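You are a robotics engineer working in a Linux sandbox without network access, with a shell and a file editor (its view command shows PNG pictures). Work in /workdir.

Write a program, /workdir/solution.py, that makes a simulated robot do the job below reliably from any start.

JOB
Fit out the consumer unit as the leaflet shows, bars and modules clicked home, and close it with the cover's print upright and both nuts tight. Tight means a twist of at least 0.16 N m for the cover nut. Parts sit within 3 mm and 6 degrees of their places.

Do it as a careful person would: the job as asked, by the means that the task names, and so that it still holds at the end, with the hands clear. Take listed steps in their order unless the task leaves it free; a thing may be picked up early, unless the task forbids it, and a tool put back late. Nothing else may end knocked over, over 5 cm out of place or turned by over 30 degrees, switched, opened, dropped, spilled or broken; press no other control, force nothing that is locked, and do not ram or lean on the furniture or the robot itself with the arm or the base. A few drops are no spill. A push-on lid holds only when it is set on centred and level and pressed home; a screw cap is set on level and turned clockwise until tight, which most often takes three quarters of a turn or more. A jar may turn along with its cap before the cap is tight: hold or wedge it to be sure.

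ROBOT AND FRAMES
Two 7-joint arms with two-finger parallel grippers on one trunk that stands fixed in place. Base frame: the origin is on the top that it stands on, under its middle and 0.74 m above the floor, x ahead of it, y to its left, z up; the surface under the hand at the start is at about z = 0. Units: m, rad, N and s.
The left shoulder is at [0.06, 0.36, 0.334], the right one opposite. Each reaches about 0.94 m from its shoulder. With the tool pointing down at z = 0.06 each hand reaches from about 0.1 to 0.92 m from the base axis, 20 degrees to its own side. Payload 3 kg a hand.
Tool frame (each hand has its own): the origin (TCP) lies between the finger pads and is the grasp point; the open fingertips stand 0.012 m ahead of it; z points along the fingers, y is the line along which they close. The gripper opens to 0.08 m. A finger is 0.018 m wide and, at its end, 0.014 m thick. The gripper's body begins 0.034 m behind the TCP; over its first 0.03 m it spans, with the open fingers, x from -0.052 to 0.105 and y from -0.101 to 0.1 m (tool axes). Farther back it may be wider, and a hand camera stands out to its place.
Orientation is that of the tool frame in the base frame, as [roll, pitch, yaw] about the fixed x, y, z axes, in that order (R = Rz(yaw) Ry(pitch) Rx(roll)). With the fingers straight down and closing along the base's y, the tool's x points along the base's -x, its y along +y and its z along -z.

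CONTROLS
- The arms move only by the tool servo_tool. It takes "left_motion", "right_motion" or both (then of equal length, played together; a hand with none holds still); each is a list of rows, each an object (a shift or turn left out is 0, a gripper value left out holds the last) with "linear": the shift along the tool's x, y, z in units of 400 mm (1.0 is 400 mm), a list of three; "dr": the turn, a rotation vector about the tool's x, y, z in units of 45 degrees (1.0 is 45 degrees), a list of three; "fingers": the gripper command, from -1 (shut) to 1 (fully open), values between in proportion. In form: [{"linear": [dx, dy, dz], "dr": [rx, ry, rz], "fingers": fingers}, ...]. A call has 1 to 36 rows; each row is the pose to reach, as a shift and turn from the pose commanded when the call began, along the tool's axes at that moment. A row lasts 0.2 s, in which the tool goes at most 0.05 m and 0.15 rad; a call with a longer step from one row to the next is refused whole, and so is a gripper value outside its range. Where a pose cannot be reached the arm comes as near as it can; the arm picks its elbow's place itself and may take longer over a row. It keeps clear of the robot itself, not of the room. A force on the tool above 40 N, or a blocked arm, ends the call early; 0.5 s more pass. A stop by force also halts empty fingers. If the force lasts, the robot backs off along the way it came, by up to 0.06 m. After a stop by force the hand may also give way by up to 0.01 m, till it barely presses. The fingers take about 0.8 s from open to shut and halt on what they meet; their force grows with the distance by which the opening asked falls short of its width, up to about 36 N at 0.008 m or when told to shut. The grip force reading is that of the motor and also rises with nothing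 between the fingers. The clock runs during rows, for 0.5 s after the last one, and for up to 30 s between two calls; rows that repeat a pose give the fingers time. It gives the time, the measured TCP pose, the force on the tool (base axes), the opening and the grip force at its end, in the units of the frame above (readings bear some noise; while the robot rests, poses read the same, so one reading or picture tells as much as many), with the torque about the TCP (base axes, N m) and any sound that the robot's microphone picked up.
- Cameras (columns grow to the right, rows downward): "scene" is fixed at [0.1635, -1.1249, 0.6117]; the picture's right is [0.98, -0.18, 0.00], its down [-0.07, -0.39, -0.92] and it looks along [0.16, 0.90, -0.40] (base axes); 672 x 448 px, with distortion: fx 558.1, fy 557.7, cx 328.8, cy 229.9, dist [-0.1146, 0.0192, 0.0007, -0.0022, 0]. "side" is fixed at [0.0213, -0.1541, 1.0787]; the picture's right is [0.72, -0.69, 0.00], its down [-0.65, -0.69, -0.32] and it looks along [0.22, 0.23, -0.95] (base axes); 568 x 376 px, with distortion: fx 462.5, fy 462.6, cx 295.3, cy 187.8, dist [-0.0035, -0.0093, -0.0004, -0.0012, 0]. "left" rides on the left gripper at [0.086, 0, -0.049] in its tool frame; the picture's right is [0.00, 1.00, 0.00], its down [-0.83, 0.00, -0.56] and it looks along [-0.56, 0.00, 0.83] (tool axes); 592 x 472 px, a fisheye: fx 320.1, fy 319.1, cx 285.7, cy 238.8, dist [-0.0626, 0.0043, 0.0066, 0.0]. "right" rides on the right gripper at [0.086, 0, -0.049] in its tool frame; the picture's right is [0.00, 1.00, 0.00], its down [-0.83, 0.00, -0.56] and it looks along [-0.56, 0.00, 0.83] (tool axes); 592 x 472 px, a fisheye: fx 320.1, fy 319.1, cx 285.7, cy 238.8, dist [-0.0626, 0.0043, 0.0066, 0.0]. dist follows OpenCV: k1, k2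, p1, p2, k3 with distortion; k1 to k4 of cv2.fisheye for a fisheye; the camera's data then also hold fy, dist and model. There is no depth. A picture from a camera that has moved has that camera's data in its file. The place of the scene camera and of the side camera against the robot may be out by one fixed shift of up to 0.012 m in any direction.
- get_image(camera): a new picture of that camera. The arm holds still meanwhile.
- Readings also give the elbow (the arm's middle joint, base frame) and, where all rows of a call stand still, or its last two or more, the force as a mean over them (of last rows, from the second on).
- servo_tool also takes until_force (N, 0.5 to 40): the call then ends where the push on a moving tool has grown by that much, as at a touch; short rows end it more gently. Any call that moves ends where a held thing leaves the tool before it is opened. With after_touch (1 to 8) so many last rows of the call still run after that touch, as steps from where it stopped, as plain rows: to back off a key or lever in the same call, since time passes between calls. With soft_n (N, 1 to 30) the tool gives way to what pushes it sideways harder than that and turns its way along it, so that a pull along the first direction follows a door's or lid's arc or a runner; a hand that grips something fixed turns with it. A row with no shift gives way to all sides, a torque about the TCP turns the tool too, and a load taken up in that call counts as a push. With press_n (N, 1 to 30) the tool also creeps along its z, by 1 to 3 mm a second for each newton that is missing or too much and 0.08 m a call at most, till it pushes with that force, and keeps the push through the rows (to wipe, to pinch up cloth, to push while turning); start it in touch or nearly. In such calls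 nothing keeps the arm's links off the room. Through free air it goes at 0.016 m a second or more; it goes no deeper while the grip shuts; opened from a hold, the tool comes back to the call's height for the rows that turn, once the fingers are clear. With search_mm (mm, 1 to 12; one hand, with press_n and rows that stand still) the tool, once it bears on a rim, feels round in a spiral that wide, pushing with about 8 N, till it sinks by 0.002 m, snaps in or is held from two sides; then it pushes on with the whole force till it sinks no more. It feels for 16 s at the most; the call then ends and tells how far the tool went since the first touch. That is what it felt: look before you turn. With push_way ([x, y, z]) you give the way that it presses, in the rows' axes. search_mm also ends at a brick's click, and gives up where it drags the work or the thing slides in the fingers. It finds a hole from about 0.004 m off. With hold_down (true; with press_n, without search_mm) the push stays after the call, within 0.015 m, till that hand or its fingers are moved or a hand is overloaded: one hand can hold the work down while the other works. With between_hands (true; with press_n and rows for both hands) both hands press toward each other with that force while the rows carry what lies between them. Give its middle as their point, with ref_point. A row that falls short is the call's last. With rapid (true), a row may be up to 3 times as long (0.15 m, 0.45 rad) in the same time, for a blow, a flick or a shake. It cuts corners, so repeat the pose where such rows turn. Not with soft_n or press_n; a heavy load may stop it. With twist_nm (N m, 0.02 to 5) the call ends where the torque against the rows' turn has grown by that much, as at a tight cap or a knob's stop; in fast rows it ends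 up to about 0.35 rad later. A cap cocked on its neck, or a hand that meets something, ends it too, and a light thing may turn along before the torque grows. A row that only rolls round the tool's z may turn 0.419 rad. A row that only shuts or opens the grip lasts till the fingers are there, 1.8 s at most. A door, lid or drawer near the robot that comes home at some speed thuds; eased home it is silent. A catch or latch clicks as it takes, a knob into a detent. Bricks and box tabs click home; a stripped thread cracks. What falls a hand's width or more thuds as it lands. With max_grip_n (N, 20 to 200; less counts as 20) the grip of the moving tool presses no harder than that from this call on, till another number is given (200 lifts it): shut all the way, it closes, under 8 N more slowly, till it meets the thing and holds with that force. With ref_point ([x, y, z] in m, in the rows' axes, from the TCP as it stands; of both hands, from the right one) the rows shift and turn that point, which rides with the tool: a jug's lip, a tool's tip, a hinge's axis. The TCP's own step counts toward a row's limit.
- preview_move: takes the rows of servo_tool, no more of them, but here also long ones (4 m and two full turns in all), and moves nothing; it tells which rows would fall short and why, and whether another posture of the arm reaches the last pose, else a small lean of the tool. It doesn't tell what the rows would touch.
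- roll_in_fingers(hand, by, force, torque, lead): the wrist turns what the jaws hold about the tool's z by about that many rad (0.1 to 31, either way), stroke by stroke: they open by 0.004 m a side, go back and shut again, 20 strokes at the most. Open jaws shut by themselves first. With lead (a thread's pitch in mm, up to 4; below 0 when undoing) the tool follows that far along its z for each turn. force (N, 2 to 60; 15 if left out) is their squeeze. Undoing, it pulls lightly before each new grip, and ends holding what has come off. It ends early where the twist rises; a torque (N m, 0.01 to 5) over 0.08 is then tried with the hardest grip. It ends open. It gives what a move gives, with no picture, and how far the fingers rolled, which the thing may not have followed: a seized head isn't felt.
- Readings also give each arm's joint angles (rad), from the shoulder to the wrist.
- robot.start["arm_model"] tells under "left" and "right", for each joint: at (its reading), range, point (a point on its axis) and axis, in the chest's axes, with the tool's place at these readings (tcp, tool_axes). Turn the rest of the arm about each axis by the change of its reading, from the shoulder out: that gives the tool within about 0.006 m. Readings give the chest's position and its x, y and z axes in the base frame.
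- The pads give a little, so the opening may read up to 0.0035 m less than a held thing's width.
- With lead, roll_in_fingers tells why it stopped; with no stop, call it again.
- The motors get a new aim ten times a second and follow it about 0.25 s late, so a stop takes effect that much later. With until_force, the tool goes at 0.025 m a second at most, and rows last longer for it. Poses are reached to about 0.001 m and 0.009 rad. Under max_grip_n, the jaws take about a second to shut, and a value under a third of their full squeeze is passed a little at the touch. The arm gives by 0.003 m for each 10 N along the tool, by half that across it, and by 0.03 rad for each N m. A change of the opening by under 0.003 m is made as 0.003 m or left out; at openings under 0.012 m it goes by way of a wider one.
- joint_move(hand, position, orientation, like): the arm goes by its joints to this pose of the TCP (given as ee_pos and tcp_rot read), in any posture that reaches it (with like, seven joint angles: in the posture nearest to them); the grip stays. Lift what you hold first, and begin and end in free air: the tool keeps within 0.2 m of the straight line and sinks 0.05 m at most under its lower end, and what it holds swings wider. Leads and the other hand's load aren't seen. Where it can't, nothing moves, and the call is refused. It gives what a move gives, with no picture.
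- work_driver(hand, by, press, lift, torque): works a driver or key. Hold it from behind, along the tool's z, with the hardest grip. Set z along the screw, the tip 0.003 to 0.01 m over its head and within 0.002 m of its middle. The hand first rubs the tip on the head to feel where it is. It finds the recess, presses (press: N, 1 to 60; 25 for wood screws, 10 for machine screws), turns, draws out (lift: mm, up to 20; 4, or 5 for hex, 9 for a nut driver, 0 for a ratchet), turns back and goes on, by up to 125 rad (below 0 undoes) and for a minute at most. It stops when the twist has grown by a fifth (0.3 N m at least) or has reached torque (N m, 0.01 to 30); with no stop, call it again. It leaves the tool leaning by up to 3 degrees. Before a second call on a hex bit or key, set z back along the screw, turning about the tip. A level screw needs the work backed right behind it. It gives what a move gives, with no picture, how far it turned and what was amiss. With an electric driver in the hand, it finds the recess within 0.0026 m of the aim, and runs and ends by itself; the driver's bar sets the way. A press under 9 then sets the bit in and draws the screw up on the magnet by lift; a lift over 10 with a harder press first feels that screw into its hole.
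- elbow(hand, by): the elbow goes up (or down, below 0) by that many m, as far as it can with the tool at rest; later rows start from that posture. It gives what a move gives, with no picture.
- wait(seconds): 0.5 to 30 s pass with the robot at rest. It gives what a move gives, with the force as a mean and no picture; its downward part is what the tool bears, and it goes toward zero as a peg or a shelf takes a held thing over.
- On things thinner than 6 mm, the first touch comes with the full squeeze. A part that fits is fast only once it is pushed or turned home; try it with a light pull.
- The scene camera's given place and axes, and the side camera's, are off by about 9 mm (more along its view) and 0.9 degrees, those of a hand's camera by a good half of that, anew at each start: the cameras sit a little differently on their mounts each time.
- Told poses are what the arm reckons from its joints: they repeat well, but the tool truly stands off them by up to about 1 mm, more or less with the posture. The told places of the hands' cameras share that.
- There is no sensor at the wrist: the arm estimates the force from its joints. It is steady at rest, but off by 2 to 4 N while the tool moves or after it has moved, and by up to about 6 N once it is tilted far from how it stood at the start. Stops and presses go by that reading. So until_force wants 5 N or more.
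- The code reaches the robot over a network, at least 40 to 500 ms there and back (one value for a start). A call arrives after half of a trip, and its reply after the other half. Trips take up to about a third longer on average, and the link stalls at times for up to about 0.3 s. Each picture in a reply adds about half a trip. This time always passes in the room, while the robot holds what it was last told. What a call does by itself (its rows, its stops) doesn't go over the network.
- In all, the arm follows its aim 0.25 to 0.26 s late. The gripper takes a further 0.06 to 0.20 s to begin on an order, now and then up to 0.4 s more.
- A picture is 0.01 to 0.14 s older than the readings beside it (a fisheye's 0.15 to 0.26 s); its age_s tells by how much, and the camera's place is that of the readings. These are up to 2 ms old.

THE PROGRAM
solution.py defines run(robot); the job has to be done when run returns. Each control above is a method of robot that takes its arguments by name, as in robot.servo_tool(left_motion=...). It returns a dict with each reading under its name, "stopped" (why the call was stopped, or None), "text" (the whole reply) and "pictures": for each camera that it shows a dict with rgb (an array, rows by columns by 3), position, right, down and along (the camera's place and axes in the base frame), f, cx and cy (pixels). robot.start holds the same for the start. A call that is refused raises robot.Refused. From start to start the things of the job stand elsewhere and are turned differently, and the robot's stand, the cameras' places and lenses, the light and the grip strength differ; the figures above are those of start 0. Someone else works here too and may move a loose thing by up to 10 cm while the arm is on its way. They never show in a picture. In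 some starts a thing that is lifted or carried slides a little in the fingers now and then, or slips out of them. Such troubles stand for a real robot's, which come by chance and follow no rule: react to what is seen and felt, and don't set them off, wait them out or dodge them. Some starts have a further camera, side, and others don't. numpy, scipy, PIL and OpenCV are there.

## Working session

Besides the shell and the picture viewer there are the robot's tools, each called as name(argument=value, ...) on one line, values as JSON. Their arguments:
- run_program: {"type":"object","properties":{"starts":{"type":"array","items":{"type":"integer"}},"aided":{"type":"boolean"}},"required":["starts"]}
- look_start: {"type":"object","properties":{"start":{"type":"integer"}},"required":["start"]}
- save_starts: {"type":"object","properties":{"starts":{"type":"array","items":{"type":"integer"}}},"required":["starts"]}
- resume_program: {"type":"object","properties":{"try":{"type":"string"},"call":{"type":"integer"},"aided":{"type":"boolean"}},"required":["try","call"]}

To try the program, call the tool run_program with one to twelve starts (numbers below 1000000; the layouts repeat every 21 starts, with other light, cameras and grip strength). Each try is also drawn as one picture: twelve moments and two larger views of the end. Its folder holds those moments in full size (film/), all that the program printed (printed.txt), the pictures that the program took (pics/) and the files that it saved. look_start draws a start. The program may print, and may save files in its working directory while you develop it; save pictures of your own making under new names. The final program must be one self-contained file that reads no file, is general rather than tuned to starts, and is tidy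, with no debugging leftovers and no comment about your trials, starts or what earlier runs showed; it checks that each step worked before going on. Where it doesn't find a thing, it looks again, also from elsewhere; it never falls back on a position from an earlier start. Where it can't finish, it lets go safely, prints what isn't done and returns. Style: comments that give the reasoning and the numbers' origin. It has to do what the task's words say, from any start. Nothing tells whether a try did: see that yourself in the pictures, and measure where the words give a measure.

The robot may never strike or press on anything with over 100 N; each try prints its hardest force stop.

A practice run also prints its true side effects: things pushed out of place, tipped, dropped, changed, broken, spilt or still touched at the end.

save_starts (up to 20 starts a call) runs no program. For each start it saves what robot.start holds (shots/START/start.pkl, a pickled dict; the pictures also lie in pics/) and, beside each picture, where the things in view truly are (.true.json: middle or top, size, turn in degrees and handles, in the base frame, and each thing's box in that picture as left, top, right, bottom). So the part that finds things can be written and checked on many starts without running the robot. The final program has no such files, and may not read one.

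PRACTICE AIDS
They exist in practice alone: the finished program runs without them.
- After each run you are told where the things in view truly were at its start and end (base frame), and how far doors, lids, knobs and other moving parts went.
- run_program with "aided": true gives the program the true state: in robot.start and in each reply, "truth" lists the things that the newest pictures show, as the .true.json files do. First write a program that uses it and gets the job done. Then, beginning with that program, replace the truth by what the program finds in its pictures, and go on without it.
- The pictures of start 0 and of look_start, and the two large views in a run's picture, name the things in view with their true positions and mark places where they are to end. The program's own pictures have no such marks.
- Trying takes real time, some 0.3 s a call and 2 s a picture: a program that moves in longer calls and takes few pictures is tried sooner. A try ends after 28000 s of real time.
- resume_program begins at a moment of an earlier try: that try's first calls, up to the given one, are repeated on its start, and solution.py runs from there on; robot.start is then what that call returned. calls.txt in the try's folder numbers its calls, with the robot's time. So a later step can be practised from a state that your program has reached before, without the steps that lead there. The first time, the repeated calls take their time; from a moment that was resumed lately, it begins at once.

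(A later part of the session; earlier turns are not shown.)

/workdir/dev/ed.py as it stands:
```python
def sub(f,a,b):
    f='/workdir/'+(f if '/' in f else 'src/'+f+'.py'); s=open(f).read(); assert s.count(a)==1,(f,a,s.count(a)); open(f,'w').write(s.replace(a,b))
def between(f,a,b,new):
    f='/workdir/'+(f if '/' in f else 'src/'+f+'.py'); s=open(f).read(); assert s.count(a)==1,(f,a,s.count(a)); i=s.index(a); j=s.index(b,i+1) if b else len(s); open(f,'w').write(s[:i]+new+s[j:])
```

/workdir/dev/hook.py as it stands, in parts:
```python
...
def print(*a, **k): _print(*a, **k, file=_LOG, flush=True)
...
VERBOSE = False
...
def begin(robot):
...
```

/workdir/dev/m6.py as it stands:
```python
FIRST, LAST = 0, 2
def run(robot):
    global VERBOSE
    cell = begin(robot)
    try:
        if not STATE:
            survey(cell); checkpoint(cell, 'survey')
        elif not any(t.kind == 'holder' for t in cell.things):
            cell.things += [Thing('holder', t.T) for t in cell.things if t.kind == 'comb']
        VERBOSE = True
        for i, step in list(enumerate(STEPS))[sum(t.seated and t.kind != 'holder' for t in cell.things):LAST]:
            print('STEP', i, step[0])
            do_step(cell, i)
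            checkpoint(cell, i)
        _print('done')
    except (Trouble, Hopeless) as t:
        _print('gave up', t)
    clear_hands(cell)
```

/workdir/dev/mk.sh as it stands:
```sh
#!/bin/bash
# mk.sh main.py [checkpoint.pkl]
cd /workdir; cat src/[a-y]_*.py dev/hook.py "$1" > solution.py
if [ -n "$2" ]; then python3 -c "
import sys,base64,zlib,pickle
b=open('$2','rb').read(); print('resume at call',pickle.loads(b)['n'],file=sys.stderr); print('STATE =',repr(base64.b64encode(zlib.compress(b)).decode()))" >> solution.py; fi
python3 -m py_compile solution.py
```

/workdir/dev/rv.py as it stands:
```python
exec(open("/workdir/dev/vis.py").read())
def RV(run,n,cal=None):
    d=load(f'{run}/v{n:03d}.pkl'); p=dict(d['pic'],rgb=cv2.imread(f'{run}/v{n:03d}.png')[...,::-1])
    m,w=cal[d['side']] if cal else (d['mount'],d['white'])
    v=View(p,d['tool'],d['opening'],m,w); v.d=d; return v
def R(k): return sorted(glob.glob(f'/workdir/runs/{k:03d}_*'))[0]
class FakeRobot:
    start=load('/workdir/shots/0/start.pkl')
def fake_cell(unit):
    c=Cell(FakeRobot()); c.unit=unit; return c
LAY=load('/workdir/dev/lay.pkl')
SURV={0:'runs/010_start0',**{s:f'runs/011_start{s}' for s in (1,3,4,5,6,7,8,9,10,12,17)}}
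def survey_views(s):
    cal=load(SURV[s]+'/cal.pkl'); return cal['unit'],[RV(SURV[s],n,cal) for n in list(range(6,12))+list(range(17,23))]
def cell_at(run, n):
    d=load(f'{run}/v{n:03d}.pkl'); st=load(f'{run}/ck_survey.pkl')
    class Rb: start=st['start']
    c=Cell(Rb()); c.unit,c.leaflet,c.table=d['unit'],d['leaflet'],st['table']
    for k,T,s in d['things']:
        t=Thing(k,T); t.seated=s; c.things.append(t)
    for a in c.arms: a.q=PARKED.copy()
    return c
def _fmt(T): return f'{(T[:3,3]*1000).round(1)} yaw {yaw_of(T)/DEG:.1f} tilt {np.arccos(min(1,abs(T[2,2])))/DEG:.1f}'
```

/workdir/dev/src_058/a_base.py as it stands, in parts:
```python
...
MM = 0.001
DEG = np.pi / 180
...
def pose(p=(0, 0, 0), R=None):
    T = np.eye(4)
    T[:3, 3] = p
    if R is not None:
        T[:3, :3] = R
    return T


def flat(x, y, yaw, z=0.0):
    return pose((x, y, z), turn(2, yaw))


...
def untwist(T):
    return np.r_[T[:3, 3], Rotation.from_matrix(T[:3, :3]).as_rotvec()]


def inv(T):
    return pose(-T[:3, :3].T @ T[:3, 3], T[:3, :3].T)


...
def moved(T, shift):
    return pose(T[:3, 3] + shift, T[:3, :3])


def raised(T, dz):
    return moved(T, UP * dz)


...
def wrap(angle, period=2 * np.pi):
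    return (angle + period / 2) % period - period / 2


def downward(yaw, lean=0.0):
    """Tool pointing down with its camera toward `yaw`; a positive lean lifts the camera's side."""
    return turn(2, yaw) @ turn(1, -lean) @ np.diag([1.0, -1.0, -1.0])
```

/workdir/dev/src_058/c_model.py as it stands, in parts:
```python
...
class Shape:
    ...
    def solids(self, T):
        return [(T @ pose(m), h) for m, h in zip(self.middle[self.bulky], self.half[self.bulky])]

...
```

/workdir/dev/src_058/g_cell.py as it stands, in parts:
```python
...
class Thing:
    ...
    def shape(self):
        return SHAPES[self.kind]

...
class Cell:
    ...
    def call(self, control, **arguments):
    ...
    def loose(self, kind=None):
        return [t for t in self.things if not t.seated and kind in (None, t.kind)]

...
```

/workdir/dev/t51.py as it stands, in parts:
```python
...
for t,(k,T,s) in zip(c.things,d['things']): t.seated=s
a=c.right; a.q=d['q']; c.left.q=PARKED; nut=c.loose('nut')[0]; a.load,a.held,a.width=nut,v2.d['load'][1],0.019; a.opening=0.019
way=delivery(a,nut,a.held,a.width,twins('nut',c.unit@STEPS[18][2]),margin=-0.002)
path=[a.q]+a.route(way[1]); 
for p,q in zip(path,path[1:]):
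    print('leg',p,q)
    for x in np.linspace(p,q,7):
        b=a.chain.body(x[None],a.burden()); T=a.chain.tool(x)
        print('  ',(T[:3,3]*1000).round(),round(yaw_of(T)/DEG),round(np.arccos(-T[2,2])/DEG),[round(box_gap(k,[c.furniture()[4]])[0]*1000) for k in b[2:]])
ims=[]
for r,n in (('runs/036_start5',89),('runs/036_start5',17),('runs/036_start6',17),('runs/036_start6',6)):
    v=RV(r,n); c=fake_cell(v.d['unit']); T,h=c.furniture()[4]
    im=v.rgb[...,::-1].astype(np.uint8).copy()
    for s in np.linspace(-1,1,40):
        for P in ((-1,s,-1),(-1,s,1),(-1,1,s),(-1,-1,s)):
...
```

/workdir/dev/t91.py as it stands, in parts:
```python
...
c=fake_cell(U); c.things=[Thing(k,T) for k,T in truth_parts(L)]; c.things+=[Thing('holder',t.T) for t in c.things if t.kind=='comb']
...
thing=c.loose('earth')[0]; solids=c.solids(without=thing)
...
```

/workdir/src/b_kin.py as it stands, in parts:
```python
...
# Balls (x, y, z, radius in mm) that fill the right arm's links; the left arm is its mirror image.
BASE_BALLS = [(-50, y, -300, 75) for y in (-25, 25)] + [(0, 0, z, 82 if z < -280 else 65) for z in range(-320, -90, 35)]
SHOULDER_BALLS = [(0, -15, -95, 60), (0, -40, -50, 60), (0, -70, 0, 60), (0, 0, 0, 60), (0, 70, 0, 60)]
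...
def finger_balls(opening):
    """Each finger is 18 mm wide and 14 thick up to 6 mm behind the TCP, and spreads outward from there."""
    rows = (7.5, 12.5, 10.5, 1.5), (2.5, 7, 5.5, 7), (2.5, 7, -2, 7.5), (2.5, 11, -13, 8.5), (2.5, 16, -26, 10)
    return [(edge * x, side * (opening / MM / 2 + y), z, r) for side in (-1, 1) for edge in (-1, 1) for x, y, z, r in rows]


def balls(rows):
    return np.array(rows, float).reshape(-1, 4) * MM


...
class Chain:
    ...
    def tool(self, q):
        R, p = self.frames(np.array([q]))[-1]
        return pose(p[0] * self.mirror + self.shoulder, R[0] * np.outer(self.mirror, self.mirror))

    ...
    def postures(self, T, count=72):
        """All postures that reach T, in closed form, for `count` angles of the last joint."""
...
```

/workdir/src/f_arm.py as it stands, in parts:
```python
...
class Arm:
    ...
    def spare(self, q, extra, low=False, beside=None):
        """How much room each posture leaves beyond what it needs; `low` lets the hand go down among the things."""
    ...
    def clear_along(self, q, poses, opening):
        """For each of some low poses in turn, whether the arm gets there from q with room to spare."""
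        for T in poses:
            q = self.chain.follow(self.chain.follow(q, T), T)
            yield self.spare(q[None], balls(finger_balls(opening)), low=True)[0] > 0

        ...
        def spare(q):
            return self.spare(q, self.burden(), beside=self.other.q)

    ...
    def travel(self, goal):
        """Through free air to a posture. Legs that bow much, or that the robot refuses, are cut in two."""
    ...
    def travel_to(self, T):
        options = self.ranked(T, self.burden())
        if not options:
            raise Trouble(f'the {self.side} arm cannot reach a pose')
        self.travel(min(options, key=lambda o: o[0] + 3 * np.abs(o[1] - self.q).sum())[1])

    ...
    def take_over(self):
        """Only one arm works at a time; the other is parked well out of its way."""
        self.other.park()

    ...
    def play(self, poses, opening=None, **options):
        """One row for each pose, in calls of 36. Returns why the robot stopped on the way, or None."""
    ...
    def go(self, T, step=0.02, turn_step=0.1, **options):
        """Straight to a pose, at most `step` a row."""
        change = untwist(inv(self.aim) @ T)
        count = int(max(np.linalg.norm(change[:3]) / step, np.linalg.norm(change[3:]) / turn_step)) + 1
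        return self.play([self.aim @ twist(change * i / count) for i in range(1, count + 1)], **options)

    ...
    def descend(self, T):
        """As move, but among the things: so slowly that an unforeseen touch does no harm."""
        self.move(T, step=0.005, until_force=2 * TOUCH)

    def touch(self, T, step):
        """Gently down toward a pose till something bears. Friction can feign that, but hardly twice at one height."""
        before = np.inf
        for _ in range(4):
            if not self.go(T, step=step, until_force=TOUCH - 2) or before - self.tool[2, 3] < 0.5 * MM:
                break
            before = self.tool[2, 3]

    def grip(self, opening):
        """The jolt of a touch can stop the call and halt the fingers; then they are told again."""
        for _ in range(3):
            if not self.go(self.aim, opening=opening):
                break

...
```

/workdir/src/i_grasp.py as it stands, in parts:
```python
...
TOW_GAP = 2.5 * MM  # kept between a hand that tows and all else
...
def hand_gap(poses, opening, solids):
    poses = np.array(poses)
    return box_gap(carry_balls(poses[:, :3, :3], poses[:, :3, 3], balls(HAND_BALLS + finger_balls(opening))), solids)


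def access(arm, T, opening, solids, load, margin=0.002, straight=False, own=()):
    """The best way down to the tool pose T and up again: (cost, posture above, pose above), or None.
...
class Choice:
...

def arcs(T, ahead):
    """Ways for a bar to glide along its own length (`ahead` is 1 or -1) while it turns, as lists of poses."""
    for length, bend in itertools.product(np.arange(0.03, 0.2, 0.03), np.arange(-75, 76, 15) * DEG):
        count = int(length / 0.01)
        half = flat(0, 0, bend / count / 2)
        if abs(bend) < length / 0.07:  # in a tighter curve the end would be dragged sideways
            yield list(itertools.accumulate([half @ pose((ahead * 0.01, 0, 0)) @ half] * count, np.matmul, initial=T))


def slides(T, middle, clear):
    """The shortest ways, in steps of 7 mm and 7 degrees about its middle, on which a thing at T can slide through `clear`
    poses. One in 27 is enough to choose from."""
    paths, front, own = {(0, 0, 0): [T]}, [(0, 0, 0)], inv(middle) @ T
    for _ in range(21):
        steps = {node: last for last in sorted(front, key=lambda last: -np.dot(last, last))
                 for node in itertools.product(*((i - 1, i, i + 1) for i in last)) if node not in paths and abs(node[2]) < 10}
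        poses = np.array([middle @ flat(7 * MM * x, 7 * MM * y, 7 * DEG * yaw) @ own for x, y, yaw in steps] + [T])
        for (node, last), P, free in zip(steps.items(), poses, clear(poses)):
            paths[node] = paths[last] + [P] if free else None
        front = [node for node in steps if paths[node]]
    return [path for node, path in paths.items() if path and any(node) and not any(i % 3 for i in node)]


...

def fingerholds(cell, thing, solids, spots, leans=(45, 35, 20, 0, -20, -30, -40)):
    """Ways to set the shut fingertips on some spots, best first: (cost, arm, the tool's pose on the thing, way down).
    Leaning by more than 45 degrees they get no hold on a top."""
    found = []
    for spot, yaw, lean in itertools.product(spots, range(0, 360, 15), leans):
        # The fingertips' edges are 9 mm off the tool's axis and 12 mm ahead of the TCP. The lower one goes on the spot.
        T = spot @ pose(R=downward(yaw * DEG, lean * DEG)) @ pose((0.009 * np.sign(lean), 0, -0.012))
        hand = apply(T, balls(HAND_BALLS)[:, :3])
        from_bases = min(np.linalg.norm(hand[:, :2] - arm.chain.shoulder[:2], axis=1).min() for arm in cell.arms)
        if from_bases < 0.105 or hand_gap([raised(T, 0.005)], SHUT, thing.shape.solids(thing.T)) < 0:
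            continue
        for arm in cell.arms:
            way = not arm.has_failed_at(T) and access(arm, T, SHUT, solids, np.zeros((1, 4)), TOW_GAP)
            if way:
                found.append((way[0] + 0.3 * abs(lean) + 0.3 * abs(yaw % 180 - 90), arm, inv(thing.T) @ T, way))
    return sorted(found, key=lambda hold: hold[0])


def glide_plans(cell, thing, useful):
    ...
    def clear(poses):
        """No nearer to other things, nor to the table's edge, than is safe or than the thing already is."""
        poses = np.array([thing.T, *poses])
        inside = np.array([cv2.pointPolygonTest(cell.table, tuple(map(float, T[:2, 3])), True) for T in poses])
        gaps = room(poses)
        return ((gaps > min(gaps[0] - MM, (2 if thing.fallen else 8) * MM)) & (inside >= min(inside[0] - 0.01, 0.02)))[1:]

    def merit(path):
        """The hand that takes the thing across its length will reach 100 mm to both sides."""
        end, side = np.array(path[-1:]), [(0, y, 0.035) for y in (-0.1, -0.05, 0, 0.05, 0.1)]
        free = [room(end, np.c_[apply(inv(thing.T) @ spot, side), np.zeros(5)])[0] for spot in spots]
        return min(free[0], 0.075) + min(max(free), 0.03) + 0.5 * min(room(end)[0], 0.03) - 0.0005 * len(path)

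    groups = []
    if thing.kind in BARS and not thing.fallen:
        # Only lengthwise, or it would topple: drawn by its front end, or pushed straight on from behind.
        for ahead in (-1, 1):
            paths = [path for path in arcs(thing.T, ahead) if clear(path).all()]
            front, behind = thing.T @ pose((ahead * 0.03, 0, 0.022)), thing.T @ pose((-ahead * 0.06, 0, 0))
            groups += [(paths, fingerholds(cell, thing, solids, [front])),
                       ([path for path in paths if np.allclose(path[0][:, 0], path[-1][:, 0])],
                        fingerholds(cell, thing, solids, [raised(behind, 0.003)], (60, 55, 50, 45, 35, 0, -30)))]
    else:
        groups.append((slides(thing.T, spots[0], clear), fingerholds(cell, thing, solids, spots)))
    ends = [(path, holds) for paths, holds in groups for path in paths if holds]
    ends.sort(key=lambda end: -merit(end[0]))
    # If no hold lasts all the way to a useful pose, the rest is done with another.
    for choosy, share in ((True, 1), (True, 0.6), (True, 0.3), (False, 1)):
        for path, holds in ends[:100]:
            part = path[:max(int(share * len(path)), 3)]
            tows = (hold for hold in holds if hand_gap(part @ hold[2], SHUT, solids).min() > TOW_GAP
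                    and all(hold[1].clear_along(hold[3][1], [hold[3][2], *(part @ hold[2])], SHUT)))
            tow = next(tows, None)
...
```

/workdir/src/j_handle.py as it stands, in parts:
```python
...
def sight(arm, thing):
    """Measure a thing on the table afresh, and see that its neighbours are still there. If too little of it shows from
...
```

resume_program(try="060_start1015", call=112)

```text
start 1015: the program ran to its end; ended at 225 s after 98 calls; force stops 0; side effects: none; picture: runs/061_start1015/film.png
truly, at the start (base frame, m): cable inlet middle [0.165, 0.02, 0.012], turned -55.0 degrees; cable inlet middle [0.211, 0.028, 0.012], turned -93.0 degrees; comb busbar middle [0.485, -0.22, 0.015], turned -90.0 degrees; consumer unit cover middle [0.391, 0.407, 0.028], turned -87.0 degrees; neutral bar middle [0.257, 0.255, 0.011], turned -105.0 degrees; earth bar middle [0.173, 0.373, 0.011], turned -80.0 degrees; red main switch middle [0.386, -0.303, 0.037], turned -86.0 degrees; yellow trip switch middle [0.394, -0.146, 0.037], turned -67.0 degrees; purple marked breaker middle [0.226, -0.309, 0.037], turned -93.0 degrees; blue marked breaker middle [0.195, -0.093, 0.037], turned -121.0 degrees; blue marked breaker middle [0.285, -0.349, 0.037], turned -89.0 degrees; black marked breaker middle [0.146, -0.228, 0.037], turned -110.0 degrees; green marked breaker middle [0.251, -0.397, 0.037], turned -95.0 degrees; green marked breaker middle [0.25, -0.205, 0.037], turned -85.0 degrees; stair timer module middle [0.406, -0.249, 0.035], turned -76.0 degrees; blank module middle [0.408, -0.355, 0.033], turned -91.0 degrees
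truly, at the end (base frame, m): cable inlet middle [0.165, 0.02, 0.012], turned -55.0 degrees; cable inlet middle [0.211, 0.028, 0.012], turned -93.0 degrees; comb busbar middle [0.485, -0.22, 0.015], turned -90.0 degrees; consumer unit cover middle [0.442, 0.44, 0.028], turned -87.0 degrees; neutral bar middle [0.422, 0.11, 0.036], turned -90.0 degrees; earth bar middle [0.173, 0.373, 0.011], turned -80.0 degrees; red main switch middle [0.386, -0.303, 0.037], turned -86.0 degrees; yellow trip switch middle [0.394, -0.146, 0.037], turned -67.0 degrees; purple marked breaker middle [0.226, -0.309, 0.037], turned -93.0 degrees; blue marked breaker middle [0.195, -0.093, 0.037], turned -121.0 degrees; blue marked breaker middle [0.285, -0.349, 0.037], turned -89.0 degrees; black marked breaker middle [0.146, -0.228, 0.037], turned -110.0 degrees; green marked breaker middle [0.251, -0.397, 0.037], turned -95.0 degrees; green marked breaker middle [0.25, -0.205, 0.037], turned -85.0 degrees; stair timer module middle [0.406, -0.249, 0.035], turned -76.0 degrees; blank module middle [0.408, -0.355, 0.033], turned -91.0 degrees
right 60 -35 dz 0 first refused d -2 model spare -3.8 right hand would fall short: row 2 (row 2: the arm would meet the robot's body; short by 0.004 m and 0.0 rad; no clear posture reaches the last pose from here; it does with the tool turned by [-0.087,
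right 60 -35 dz -0.015 first refused d -2 model spare -5.0 right hand would fall short: row 2 (row 2: the arm would meet the robot's body; short by 0.004 m and 0.0 rad; no clear posture reaches the last pose from here; it does with the tool turned by [-0.087,
right 60 -35 dz 0.02 first refused d -2 model spare -5.0 right hand would fall short: row 2 (row 2: the arm would meet the robot's body; short by 0.004 m and 0.0 rad; no clear posture reaches the last pose from here; it does with the tool turned by [-0.087,
right 60 -35 dz 0.05 first refused d -6 model spare -3.6 right hand would fall short: row 2 (row 2: the arm would meet the robot's body; short by 0.005 m and 0.0 rad; no clear posture reaches the last pose from here)
right the right arm cannot reach a pose
left 240 45 dz 0 first refused d 12 model spare 0.8 left hand would fall short: row 2 (row 2: the arm would meet the robot's body; short by 0.003 m and 0.0 rad; no clear posture reaches the last pose from here; it does with the tool turned by [-0.175, 
left 240 45 dz -0.015 first refused d 12 model spare 0.2 left hand would fall short: row 2 (row 2: the arm would meet the robot's body; short by 0.003 m and 0.0 rad; no clear posture reaches the last pose from here; it does with the tool turned by [-0.175, 
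left 240 45 dz 0.02 first refused d -8 model spare -19.7 left hand would fall short: row 2 (row 2: joint 4 at its end (1 is at the shoulder); short by 0.005 m and 0.0 rad; no clear posture reaches the last pose from here)
left 240 45 dz 0.05 first refused d -4 model spare -16.0 left hand would fall short: row 2 (row 2: joint 4 at its end (1 is at the shoulder); short by 0.008 m and 0.0 rad; no clear posture reaches the last pose from here; it does with the tool turned by [-0
```

```bash
cd /workdir; cp src/i_grasp.py dev/i_grasp_push.py; python3 - <<'EOF'
exec(open('/workdir/dev/ed.py').read())
between('i_grasp',"        # Only lengthwise, or it would topple","    else:\n        groups.append((slides",'''        # Only lengthwise, or it would topple: by its front end, and where millimetres count by the very corner of that.
        for ahead in (-1, 1):
            front = [thing.T @ pose(np.array([ahead * x, y, 22]) * MM) for x, y in ((30, 0), (38, 2), (38, -2))]
            groups.append(([path for path in arcs(thing.T, ahead) if clear(path).all()],
                           fingerholds(cell, thing, solids, front[:1]) or fingerholds(cell, thing, solids, front[1:])))
''')
sub('i_grasp',"def fingerholds(cell, thing, solids, spots, leans=(45, 35, 20, 0, -20, -30, -40)):","def fingerholds(cell, thing, solids, spots):")
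sub('i_grasp',"itertools.product(spots, range(0, 360, 15), leans)","itertools.product(spots, range(0, 360, 15), (45, 35, 20, 0, -20, -30, -38))")
EOF
sed -n '/^def glide_plans/,$p' src/i_grasp.py | tail -26; nproc; time (for l in "7 0 1 2 3" "6 4 5 8 9" "16 10 11 12 13" "14 15 17 18 19"; do python3 dev/t86.py $l 2>&1 | tail -6 & done; wait)
```

```text
    def merit(path):
        """The hand that takes the thing across its length will reach 100 mm to both sides."""
        end, side = np.array(path[-1:]), [(0, y, 0.035) for y in (-0.1, -0.05, 0, 0.05, 0.1)]
        free = [room(end, np.c_[apply(inv(thing.T) @ spot, side), np.zeros(5)])[0] for spot in spots]
        return min(free[0], 0.075) + min(max(free), 0.03) + 0.5 * min(room(end)[0], 0.03) - 0.0005 * len(path)

    groups = []
    if thing.kind in BARS and not thing.fallen:
        # Only lengthwise, or it would topple: by its front end, and where millimetres count by the very corner of that.
        for ahead in (-1, 1):
            front = [thing.T @ pose(np.array([ahead * x, y, 22]) * MM) for x, y in ((30, 0), (38, 2), (38, -2))]
            groups.append(([path for path in arcs(thing.T, ahead) if clear(path).all()],
                           fingerholds(cell, thing, solids, front[:1]) or fingerholds(cell, thing, solids, front[1:])))
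    else:
        groups.append((slides(thing.T, spots[0], clear), fingerholds(cell, thing, solids, spots)))
    ends = [(path, holds) for paths, holds in groups for path in paths if holds]
    ends.sort(key=lambda end: -merit(end[0]))
    # If no hold lasts all the way to a useful pose, the rest is done with another.
    for choosy, share in ((True, 1), (True, 0.6), (True, 0.3), (False, 1)):
        for path, holds in ends[:100]:
            part = path[:max(int(share * len(path)), 3)]
            tows = (hold for hold in holds if hand_gap(part @ hold[2], SHUT, solids).min() > TOW_GAP
                    and all(hold[1].clear_along(hold[3][1], [hold[3][2], *(part @ hold[2])], SHUT)))
            tow = next(tows, None)
            if tow and (not choosy or useful(laid_flat(thing.shape, path[-1]))):
                yield tow[1:] + (part,)
2

Traceback (most recent call last):
  File "/workdir/dev/t86.py", line 22, in <module>
    except Trouble as e: line.append(f'FAIL {e}'); t=c.loose(k)[0]
                                                     ~~~~~~~~~~^^^
IndexError: list index out of range
14 neu:r54 [l tow 10 lean 45] ear:r46 22 s
15 neu:r35 [l tow 10 lean 35] ear:l60 21 s
17 neu:r58 [l tow 10 lean 45] ear:r63 8 s
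18 neu:r32 [r tow 13 lean 35] ear:r17 17 s
19 neu:r29 [l tow 13 lean 0] ear:r40 14 s
6 [r tow 10 lean 20] neu:r53 ear:l231 ->(0.20,0.43,-180) [l tow 4 lean 35] ear:l50 69 s
4 neu:r17 [r tow 16 lean 38] ear:l51 13 s
5 neu:l18 ear:r45 3 s
8 neu:r19 [r tow 4 lean 0] ear:r34 13 s
9 neu:r23 ear:l32 3 s
16 neu:r34 ear:l231 ->(0.22,0.23,90) ear:r17 34 s
10 [l tow 13 lean 0] neu:r53 [l tow 10 lean 35] ear:r43 50 s
11 neu:r45 [l tow 7 lean 45] ear:r56 5 s
12 [l tow 10 lean 35] neu:l47 [l tow 6 lean 45] [l tow 7 lean 35] ear:l49 29 s
13 [r tow 13 lean 35] neu:r38 ear:l62 19 s
real	2m18.521s
user	3m57.026s
sys	0m1.076s
```

```bash
cd /workdir; python3 - <<'EOF'
s=open('dev/t91.py').read()
s=s[:s.index('spot=')]+'''
a=c.right
for (x,y),yaw,lean in itertools.product(((38,2),(38,3)),(45,60,75),(-30,-35,-38)):
    spot=thing.T@pose(np.array([x,y,22])*MM)
    T = spot @ pose(R=downward(yaw * DEG, lean * DEG)) @ pose((0.009 * np.sign(lean), 0, -0.012))
    o=[]
    for a in c.arms:
        q=a.chain.postures(T)
        if not len(q): continue
        tw=np.abs(q[:,2])+np.abs(wrap(q[:,4],np.pi)); sp=a.spare(q,F,low=True)-(tw>1.6)*0.1
        o.append((a.side,round(sp.max()*1000,1),bool(access(a,T,0,solids,np.zeros((1,4)),TOW_GAP))))
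    print(x,y,yaw,lean,'gap %.1f'%(hand_gap([T],0,solids)[0]*1000),o)
'''
open('dev/t93.py','w').write(s)
EOF
python3 dev/t93.py
```

```text
38 2 45 -30 gap 20.8 [('left', np.float64(-2.5), False), ('right', np.float64(-2.5), False)]
38 2 45 -35 gap 11.7 [('left', np.float64(-5.2), False), ('right', np.float64(-1.9), False)]
38 2 45 -38 gap 6.1 [('left', np.float64(-152.8), False), ('right', np.float64(-1.4), False)]
38 2 60 -30 gap 6.9 [('left', np.float64(-0.1), False), ('right', np.float64(-0.1), False)]
38 2 60 -35 gap 5.7 [('left', np.float64(-159.9), False), ('right', np.float64(0.6), True)]
38 2 60 -38 gap 5.4 [('left', np.float64(-144.3), False), ('right', np.float64(1.1), False)]
38 2 75 -30 gap -0.4 [('left', np.float64(0.4), False), ('right', np.float64(0.4), False)]
38 2 75 -35 gap -1.7 [('left', np.float64(-158.6), False), ('right', np.float64(1.1), False)]
38 2 75 -38 gap -2.0 [('left', np.float64(-106.8), False), ('right', np.float64(1.6), False)]
38 3 45 -30 gap 19.8 [('left', np.float64(-1.6), False), ('right', np.float64(-1.6), False)]
38 3 45 -35 gap 11.7 [('left', np.float64(-5.1), False), ('right', np.float64(-1.0), False)]
38 3 45 -38 gap 6.1 [('left', np.float64(-152.0), False), ('right', np.float64(-0.5), False)]
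38 3 60 -30 gap 5.9 [('left', np.float64(0.8), False), ('right', np.float64(0.8), True)]
38 3 60 -35 gap 4.7 [('left', np.float64(-159.2), False), ('right', np.float64(1.5), True)]
38 3 60 -38 gap 4.5 [('left', np.float64(-143.4), False), ('right', np.float64(2.0), True)]
38 3 75 -30 gap -1.4 [('left', np.float64(1.4), False), ('right', np.float64(1.4), False)]
38 3 75 -35 gap -2.7 [('left', np.float64(-157.9), False), ('right', np.float64(2.1), False)]
38 3 75 -38 gap -3.0 [('left', np.float64(-106.2), False), ('right', np.float64(2.6), False)]
```

```bash
cd /workdir; cat > dev/m7.py <<'EOF'
def run(robot):
    global VERBOSE
    cell = begin(robot); VERBOSE = True
    thing = cell.loose('earth')[0]; F = balls(finger_balls(0))
    def true():
        r = robot.get_image(camera='right'); t = next((t for t in r['truth'] if 'earth' in t['name']), None) if isinstance(r['truth'], list) else next(t for v in r['truth'].values() for t in v if 'earth' in t['name'])
        return t
    a = cell.right; a.take_over(); first = True; sign = 1
    for (x,y,z), yaw, lean in [((41,6,21),45,-35),((41,6,21),60,-35),((41,6,21),60,-30),((43,8,19),45,-35),((44,6,20),45,-35),((40,9,20),45,-35),((42,9,19),60,-30),((38,2,22),60,-35),((41,6,21),75,-30),((41,6,21),30,-35)]:
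        spot = thing.T @ pose(np.array((x,y,z))*MM)
        T = spot @ pose(R=downward(yaw * DEG, lean * DEG)) @ pose((0.009 * np.sign(lean), 0, -0.012))
        if first:
            a.travel_to(moved(T, (0.03,0,0.11))); a.grip(0); sight(a, thing); first = False
            _print(true())
            T = thing.T @ pose(np.array((x,y,z))*MM) @ pose(R=downward(yaw * DEG, lean * DEG)) @ pose((0.009 * np.sign(lean), 0, -0.012))
        a.go(raised(T, 0.012), step=0.01); a.descend(raised(T, 0.005)); a.touch(raised(T, -0.005), 0.001)
        sink = a.tool[2,3]-T[2,3]-MM; f = a.force
        a.play([moved(raised(T, sink), thing.T[:3,0]*d*sign) for d in (0,0.01,0.02)], until_force=25); f2 = a.force
        a.go(raised(a.aim, 0.012)); a.go(moved(a.aim, (0.02,0,0.06)))
        old = thing.T; thing.T = moved(old, old[:3,0]*0.012*sign); sight(a, thing)
        _print((x,y,z), yaw, lean, f'touch {sink*1000+1:.1f}', f.round(), f2.round(), 'asked', 20*sign, 'moved', (untwist(inv(old)@thing.T)*1000).round(1)[[0,1,5]]); sign = -sign if abs(untwist(inv(old)@thing.T)[0])>0.01 else sign
EOF
dev/mk.sh dev/m7.py runs/060_start1015/ck_0.pkl
```

```text
resume at call 112
```

resume_program(try="060_start1015", call=112, aided=true)

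```text
start 1015: the program crashed; ended at 230 s after 27 calls; force stops 0; side effects: none; picture: runs/062_start1015/film.png
truly, at the start (base frame, m): cable inlet middle [0.165, 0.02, 0.012], turned -55.0 degrees; cable inlet middle [0.211, 0.028, 0.012], turned -93.0 degrees; comb busbar middle [0.485, -0.22, 0.015], turned -90.0 degrees; consumer unit cover middle [0.391, 0.407, 0.028], turned -87.0 degrees; neutral bar middle [0.257, 0.255, 0.011], turned -105.0 degrees; earth bar middle [0.173, 0.373, 0.011], turned -80.0 degrees; red main switch middle [0.386, -0.303, 0.037], turned -86.0 degrees; yellow trip switch middle [0.394, -0.146, 0.037], turned -67.0 degrees; purple marked breaker middle [0.226, -0.309, 0.037], turned -93.0 degrees; blue marked breaker middle [0.195, -0.093, 0.037], turned -121.0 degrees; blue marked breaker middle [0.285, -0.349, 0.037], turned -89.0 degrees; black marked breaker middle [0.146, -0.228, 0.037], turned -110.0 degrees; green marked breaker middle [0.251, -0.397, 0.037], turned -95.0 degrees; green marked breaker middle [0.25, -0.205, 0.037], turned -85.0 degrees; stair timer module middle [0.406, -0.249, 0.035], turned -76.0 degrees; blank module middle [0.408, -0.355, 0.033], turned -91.0 degrees
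truly, at the end (base frame, m): cable inlet middle [0.165, 0.02, 0.012], turned -55.0 degrees; cable inlet middle [0.211, 0.028, 0.012], turned -93.0 degrees; comb busbar middle [0.485, -0.22, 0.015], turned -90.0 degrees; consumer unit cover middle [0.442, 0.44, 0.028], turned -87.0 degrees; neutral bar middle [0.422, 0.11, 0.036], turned -90.0 degrees; earth bar middle [0.171, 0.373, 0.011], turned -82.0 degrees; yellow trip switch middle [0.394, -0.146, 0.037], turned -67.0 degrees; purple marked breaker middle [0.226, -0.309, 0.037], turned -93.0 degrees; blue marked breaker middle [0.195, -0.093, 0.037], turned -121.0 degrees; blue marked breaker middle [0.285, -0.349, 0.037], turned -89.0 degrees; black marked breaker middle [0.146, -0.228, 0.037], turned -110.0 degrees; green marked breaker middle [0.251, -0.397, 0.037], turned -95.0 degrees; green marked breaker middle [0.25, -0.205, 0.037], turned -85.0 degrees
{'name': 'earth bar', 'centre': [0.173, 0.373, 0.011], 'size': [0.086, 0.014, 0.022], 'yaw': -80.0, 'tilt': 0, 'foot_top_z': [0.0, 0.022]}
(41, 6, 21) 45 -35 touch -1.5 [-1.  0.  2.] [-1.  0.  1.] asked 20 moved [ -1.   -0.8 -17.3]
(41, 6, 21) 60 -35 touch -1.3 [1. 0. 2.] [-1.  2.  0.] asked 20 moved [  1.2  -1.2 -24.5]
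Traceback (most recent call last):
  File "solution.py", line 2696, in run
    a.go(raised(T, 0.012), step=0.01); a.descend(raised(T, 0.005)); a.touch(raised(T, -0.005), 0.001)
                                       ~~~~~~~~~^^^^^^^^^^^^^^^^^^
  File "solution.py", line 1056, in descend
    self.move(T, step=0.005, until_force=2 * TOUCH)
    ~~~~~~~~~^^^^^^^^^^^^^^^^^^^^^^^^^^^^^^^^^^^^^^
  File "solution.py", line 1052, in move
    self.check_arrival(0.003)
    ~~~~~~~~~~~~~~~~~~^^^^^^^
  File "solution.py", line 2649, in check_arrival
    try: _check(self, within)
         ~~~~~~^^^^^^^^^^^^^^
  File "solution.py", line 1008, in check_arrival
    raise Trouble(self.cell.stopped or f'the {self.side} hand did not get where it was sent')
<run_path>.Trouble: the right hand did not get where it was sent
```

```bash
cd /workdir; cat > dev/m7.py <<'EOF'
def run(robot):
    global VERBOSE
    cell = begin(robot); VERBOSE = True
    thing = cell.loose('earth')[0]; F = balls(finger_balls(0))
    a = cell.left; a.take_over(); first = True; sign = 1
    def f():
        cell.call('wait', seconds=0.5); return a.force
    for (x,y,z), yaw, lean, extra in [((32,0,22),255,55,1),((32,2,22),255,55,1),((32,-1,22),255,55,1),((32,3,22),255,55,1),((32,0,22),255,55,2.5),((32,2,22),255,55,2.5),((32,2,22),270,55,1),((32,2,22),270,55,2.5),((32,2,22),240,55,1),((32,2,22),240,55,2.5),((32,2,22),255,55,0.3)]:
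      try:
        def hold(): return thing.T @ pose(np.array((x,y,z))*MM) @ pose(R=downward(yaw * DEG, lean * DEG)) @ pose((0.009 * np.sign(lean), 0, -0.012))
        if first:
            a.travel(access(a,hold(),0,cell.solids(without=thing),np.zeros((1,4)),TOW_GAP)[1]); a.grip(0); sight(a, thing); first = False; up = a.aim
        T = hold()
        a.go(moved(T, (0.004,0,0.012)), step=0.01); a.descend(raised(T, 0.005)); f0 = f(); a.touch(raised(T, -0.005), 0.001)
        touch = a.tool[2,3]-T[2,3]; sink = touch-extra*MM; f1 = f()
        a.play([raised(T, sink)]); f2 = f()
        a.play([moved(raised(T, sink), thing.T[:3,0]*d*sign) for d in (0.007,0.015)], until_force=25); f3 = f()
        a.go(moved(a.aim, (0.004,0,0.012))); a.go(up)
        old = thing.T; thing.T = moved(old, old[:3,0]*0.008*sign); sight(a, thing)
        _print((x,y,z), yaw, lean, extra, f'touch {touch*1000:.1f}', (f1-f0).round(), (f2-f0).round(), (f3-f0).round(), 'asked', 15*sign, 'moved', (untwist(inv(old)@thing.T)*1000).round(1)[[0,1,5]]); sign = -sign if abs(untwist(inv(old)@thing.T)[0])>0.008 else sign
      except Trouble as t: _print((x,y,z), yaw, lean, t); a.go(up)
EOF
dev/mk.sh dev/m7.py runs/060_start1015/ck_0.pkl
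```

```text
resume at call 112
```

resume_program(try="060_start1015", call=112)

```text
start 1015: the program ran to its end; ended at 408 s after 175 calls; force stops 0; side effects: none; picture: runs/063_start1015/film.png
truly, at the start (base frame, m): cable inlet middle [0.165, 0.02, 0.012], turned -55.0 degrees; cable inlet middle [0.211, 0.028, 0.012], turned -93.0 degrees; comb busbar middle [0.485, -0.22, 0.015], turned -90.0 degrees; consumer unit cover middle [0.391, 0.407, 0.028], turned -87.0 degrees; neutral bar middle [0.257, 0.255, 0.011], turned -105.0 degrees; earth bar middle [0.173, 0.373, 0.011], turned -80.0 degrees; red main switch middle [0.386, -0.303, 0.037], turned -86.0 degrees; yellow trip switch middle [0.394, -0.146, 0.037], turned -67.0 degrees; purple marked breaker middle [0.226, -0.309, 0.037], turned -93.0 degrees; blue marked breaker middle [0.195, -0.093, 0.037], turned -121.0 degrees; blue marked breaker middle [0.285, -0.349, 0.037], turned -89.0 degrees; black marked breaker middle [0.146, -0.228, 0.037], turned -110.0 degrees; green marked breaker middle [0.251, -0.397, 0.037], turned -95.0 degrees; green marked breaker middle [0.25, -0.205, 0.037], turned -85.0 degrees; stair timer module middle [0.406, -0.249, 0.035], turned -76.0 degrees; blank module middle [0.408, -0.355, 0.033], turned -91.0 degrees
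truly, at the end (base frame, m): cable inlet middle [0.165, 0.02, 0.012], turned -55.0 degrees; cable inlet middle [0.211, 0.028, 0.012], turned -93.0 degrees; comb busbar middle [0.485, -0.22, 0.015], turned -90.0 degrees; consumer unit cover middle [0.442, 0.44, 0.028], turned -87.0 degrees; neutral bar middle [0.422, 0.11, 0.036], turned -90.0 degrees; earth bar middle [0.168, 0.37, 0.011], turned -81.0 degrees; red main switch middle [0.386, -0.303, 0.037], turned -86.0 degrees; yellow trip switch middle [0.394, -0.146, 0.037], turned -67.0 degrees; purple marked breaker middle [0.226, -0.309, 0.037], turned -93.0 degrees; blue marked breaker middle [0.195, -0.093, 0.037], turned -121.0 degrees; blue marked breaker middle [0.285, -0.349, 0.037], turned -89.0 degrees; black marked breaker middle [0.146, -0.228, 0.037], turned -110.0 degrees; green marked breaker middle [0.251, -0.397, 0.037], turned -95.0 degrees; green marked breaker middle [0.25, -0.205, 0.037], turned -85.0 degrees; stair timer module middle [0.406, -0.249, 0.035], turned -76.0 degrees; blank module middle [0.408, -0.355, 0.033], turned -91.0 degrees
(32, 0, 22) 255 55 1 touch 0.4 [-1.  1. -2.] [-1.  1.  2.] [-2.  2.  1.] asked 15 moved [ 8.  -0.1 -0.1]
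(32, 2, 22) 255 55 1 touch 0.1 [-0. -1. -1.] [-0. -1.  3.] [-1. -1.  4.] asked -15 moved [-6.5 -0.2 -0.9]
(32, -1, 22) 255 55 1 touch -0.1 [ 1. -0. -0.] [ 0. -1.  2.] [ 1. -2.  3.] asked -15 moved [-0.4 -0.   0.6]
(32, 3, 22) 255 55 1 touch 0.1 [-0. -0. -0.] [1. 0. 3.] [-0. -4.  5.] asked -15 moved [-0.4 -0.1 -0.6]
(32, 0, 22) 255 55 2.5 touch 0.2 [-1.  0. -1.] [-2.  0.  6.] [-2.  0.  5.] asked -15 moved [-0.4 -0.1 -1.2]
(32, 2, 22) 255 55 2.5 touch 0.2 [ 0.  1. -0.] [0. 0. 8.] [-2. -1.  9.] asked -15 moved [ 2.9 -0.   2.1]
(32, 2, 22) 270 55 1 touch 0.1 [-1.  2. -1.] [0. 2. 3.] [-1.  0.  3.] asked -15 moved [-1.8  0.1 -1.6]
(32, 2, 22) 270 55 2.5 touch -0.9 [ 2.  0. -2.] [4. 1. 4.] [ 2. -1. -4.] asked -15 moved [ -2.6  -4.3 -17.3]
(32, 2, 22) 240 55 1 touch 0.2 [-0. -1. -0.] [-0. -0.  5.] [-0. -2.  4.] asked -15 moved [-0.4 -0.1 -1.7]
(32, 2, 22) 240 55 2.5 touch 0.1 [-0. -1.  1.] [ 0.  0. 13.] [ 1. -1. 14.] asked -15 moved [ 3.1 -0.  -1.7]
(32, 2, 22) 255 55 0.3 touch 0.3 [-0.  1. -0.] [-0.  1. -0.] [-2. -0. -2.] asked -15 moved [-3.6 -0.2  1.2]
```

```bash
cd /workdir; python3 - <<'EOF'
s=open('dev/t91.py').read()
s=s[:s.index('spot=')]+'''
for ahead,y,z,yaw,lean in itertools.product((1,-1),(8,),(3,8),range(0,360,15),(55,50,45,35,20,0,-20,-30)):
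    spot=thing.T@pose(np.array([-ahead*60,y,z])*MM)
    T = spot @ pose(R=downward(yaw * DEG, lean * DEG)) @ pose((0.009 * np.sign(lean), 0, -0.012))
    if hand_gap([T],0,solids)[0]<0.002: continue
    for a in c.arms:
        w=access(a,T,0,solids,np.zeros((1,4)),TOW_GAP)
        if not w: continue
        P=[moved(T,thing.T[:3,0]*ahead*d) for d in np.arange(0,0.1,0.01)]
        ok=list(a.clear_along(w[1],[w[2]]+P,0))[1:]&(hand_gap(P,0,solids)>TOW_GAP)
        n=len(list(itertools.takewhile(bool,ok)))
        if n>1: print(ahead,y,z,yaw,lean,a.side,n, 'own %.1f'%(hand_gap([T],0,thing.shape.solids(thing.T))[0]*1000))
'''
open('dev/t93.py','w').write(s)
EOF
time python3 dev/t93.py
```

```text
1 8 3 255 45 left 2 own 3.0
1 8 3 315 50 left 2 own 2.8
1 8 3 330 50 left 2 own 6.0
1 8 3 330 45 left 2 own 4.8
1 8 8 255 50 left 3 own 3.4
1 8 8 255 45 left 2 own 3.4
1 8 8 300 50 left 4 own 3.4
1 8 8 315 50 left 3 own 6.1
1 8 8 330 50 left 3 own 7.6
1 8 8 330 45 left 2 own 6.5
-1 8 3 225 45 left 2 own 1.5
-1 8 3 225 45 right 2 own 1.5
-1 8 3 240 50 left 5 own 1.5
-1 8 3 240 50 right 5 own 1.5
-1 8 3 240 45 left 2 own 0.4
-1 8 3 240 45 right 2 own 0.4
-1 8 3 255 45 left 2 own 1.3
-1 8 3 255 45 right 2 own 1.3
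-1 8 3 270 45 left 2 own 3.0
-1 8 3 270 45 right 2 own 3.0
-1 8 3 285 45 left 3 own 3.0
-1 8 8 30 -30 right 2 own 3.1
-1 8 8 45 -30 right 3 own 2.1
-1 8 8 225 45 left 2 own 5.0
-1 8 8 225 45 right 2 own 5.0
-1 8 8 240 50 left 5 own 3.4
-1 8 8 240 50 right 5 own 3.4
-1 8 8 240 45 left 2 own 2.5
-1 8 8 240 45 right 2 own 2.5
-1 8 8 255 50 left 5 own 4.0
-1 8 8 255 50 right 5 own 4.0
-1 8 8 255 45 left 2 own 3.7
-1 8 8 255 45 right 2 own 3.7
-1 8 8 270 50 left 5 own 3.2
-1 8 8 270 50 right 4 own 3.2
-1 8 8 270 45 left 2 own 3.1
-1 8 8 270 45 right 2 own 3.1
-1 8 8 285 50 left 3 own 3.4
-1 8 8 285 45 left 3 own 3.4
real	0m12.216s
user	0m11.843s
sys	0m0.220s
```

```bash
cd /workdir; grep -n "TABLE_END" src/*.py | head; python3 - <<'EOF'
exec(open('/workdir/dev/ed.py').read())
between('i_grasp',"        # Only lengthwise, or it would topple","    else:\n        groups.append((slides",'''        # Only lengthwise, or it would topple: by one end, and where millimetres count by the very corner of that.
        for end in (-1, 1):
            tops = [thing.T @ pose(np.array([end * x, y, 22]) * MM) for x, y in ((30, 0), (37, 2), (37, -2))]
            groups.append(([path for path in arcs(thing.T, end) if clear(path).all()],
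                           fingerholds(cell, thing, solids, tops[:1]) or fingerholds(cell, thing, solids, tops[1:])))
''')
between('i_grasp','def arcs(T, ahead)','def slides(','''def arcs(T, end):
    """Ways for a bar to glide along its own length, as lists of poses. Drawn by an end (1 or -1) it can turn on the
    way; pushed by that end, it keeps straight only for a short way."""
    for length, bend in itertools.product(np.arange(0.03, 0.2, 0.03), np.arange(-75, 76, 15) * DEG):
        count = int(length / 0.01)
        half = flat(0, 0, bend / count / 2)
        for ahead in (end, -end) if not bend and length < 0.07 else (end,):
            if abs(bend) < length / 0.07:  # in a tighter curve the end would be dragged sideways
                yield list(itertools.accumulate([half @ pose((ahead * 0.01, 0, 0)) @ half] * count, np.matmul, initial=T))


''')
sub('i_grasp',"(45, 35, 20, 0, -20, -30, -38)","(45, 35, 20, 0, -20, -30, -35)")
sub('b_kin',"82 if z < -280","80 if z < -280")
EOF
sed -i 's/t=c.loose(k)\[0\]$/t=(c.loose(k) or c.lost)[0]/' dev/t86.py
time (for l in "7 0 16" "6 12 4"; do python3 dev/t86.py $l 2>&1 | tail -6 & done; wait)
```

```text
src/c_model.py:182:TABLE_END = 600  # to either side of the unit
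src/g_cell.py:95:        return fixed + stand + [solid(pose((0, y, 0)), 590, 900, -1200, doubt - TABLE_END - 10, 0, 1500),
src/g_cell.py:96:                                solid(pose((0, y, 0)), 590, 900, TABLE_END + 10 - doubt, 1200, 0, 1500)]
src/h_survey.py:244:    covered = covered.ravel() * (x < (TABLE_END - 10) * MM) * ((x > 0.14) | (y > 0.085))
7 neu:r20 [r tow 3 lean 35] [r tow 13 lean 30] ear:r53 24 s
0 [r tow 10 lean 30] neu:l60 [l tow 10 lean 35] ear:l62 28 s
16 neu:r34 [l tow 4 lean 45] [l tow 7 lean 45] ear:l54 8 s
6 [r tow 10 lean 20] neu:r52 [r tow 6 lean 45] [l tow 7 lean 45] ear:r48 31 s
12 [l tow 10 lean 35] neu:l47 [l tow 6 lean 45] [l tow 7 lean 35] ear:l49 30 s
4 neu:r17 [r tow 16 lean 35] ear:l51 8 s
real	1m9.612s
user	2m9.622s
sys	0m0.643s
```

```bash
cd /workdir; grep -q PATIENCE dev/m6.py || sed -i '1a PATIENCE = 700' dev/m6.py; cat src/y_run.py; dev/mk.sh dev/m6.py
```

```text
# ---------------------------------------------------------------- the job

STEPS = ([(bar, fit_bar, at(side * POCKET_X, POCKET_Y, POCKET_SEAT)) for bar, side in zip(BARS, (-1, 1))]
         + [('inlet', fit_inlet, at(side * NOTCH_X, WALL_Y, NOTCH_SEAT)) for side in (-1, 1)]
         + [(colour, fit_module, at(x, 0, RAIL_SEAT)) for colour, x in ROW]
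         + [('comb', fit_comb, raised(COMB_SEAT, 0.021)), ('cover', fit_cover, at(0, 0, WALL_TOP))]
         + [('nut', fit_nut, at(side * STUD_X, 0, WALL_TOP + COVER_TOP)) for side in (1, -1)])


def recover(cell):
    """After a trouble: note what has slipped away, and get the hands up."""
    for arm in cell.arms:
        cell.call('wait', seconds=0.5)
        arm.aim = arm.tool
        if arm.load is not None and arm.opening < arm.width - 4 * MM:
            arm.load.T = arm.tool
            cell.lose(arm.load)
            arm.load = None
        withdraw(arm)


def do_step(cell, index):
    """One step, with new attempts as long as there is hope. What has twice failed to go in is put down and taken afresh."""
    kind, method, place = STEPS[index]
    cell.goals = {kind: cell.unit @ place for kind, _, place in STEPS + STEPS[:index:-1] + [STEPS[index]]}
    for attempt in range(20):
        try:
            arm = next((arm for arm in cell.arms if arm.load is not None), None)
            if arm and (arm.load.kind != kind or arm.load.tries % (3 if kind == 'comb' else 2) == 0):
                set_aside(arm, cell.goals[arm.load.kind])
                arm = None
            if not arm:
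                find_again(cell, kind)
                press_again(cell)
                if attempt % 2 and comb_at_slots(cell):
                    return press_comb(cell.arms[attempt // 2 % 2], comb_at_slots(cell))
                arm = fetch(cell, kind)
            try:
                return method(arm, place)
            finally:
                if arm.load is not None:
                    arm.load.tries += 1
        except Trouble as trouble:
            print(f'{kind}: {trouble}')
            recover(cell)
    raise Hopeless(f'the {kind} could not be fitted')


def clear_hands(cell):
    """Put down what a hand still holds, on the table if there is room or else gently where it is, and park both."""
    for arm in cell.arms:
        with contextlib.suppress(Trouble):
            recover(cell)
            if arm.load is not None:
                with contextlib.suppress(Trouble):
                    set_aside(arm, None)
            if arm.load is not None:
                arm.go(raised(arm.aim, -arm.aim[2, 3]), step=0.005, until_force=TOUCH)
                let_go(arm, arm.width + 12 * MM)
    for arm in cell.arms:
        with contextlib.suppress(Trouble):
            arm.park()


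def run(robot):
    cell, done = Cell(robot), 0
    try:
        survey(cell)
        while done < len(STEPS):
            do_step(cell, done)
            done += 1
        print('The consumer unit is fitted out and closed, and both nuts are tight.')
    except (Trouble, Hopeless) as trouble:
        print(f'Stopped: {trouble}. Not fitted:', ', '.join(kind for kind, *_ in STEPS[done:]))
    finally:
        clear_hands(cell)
```

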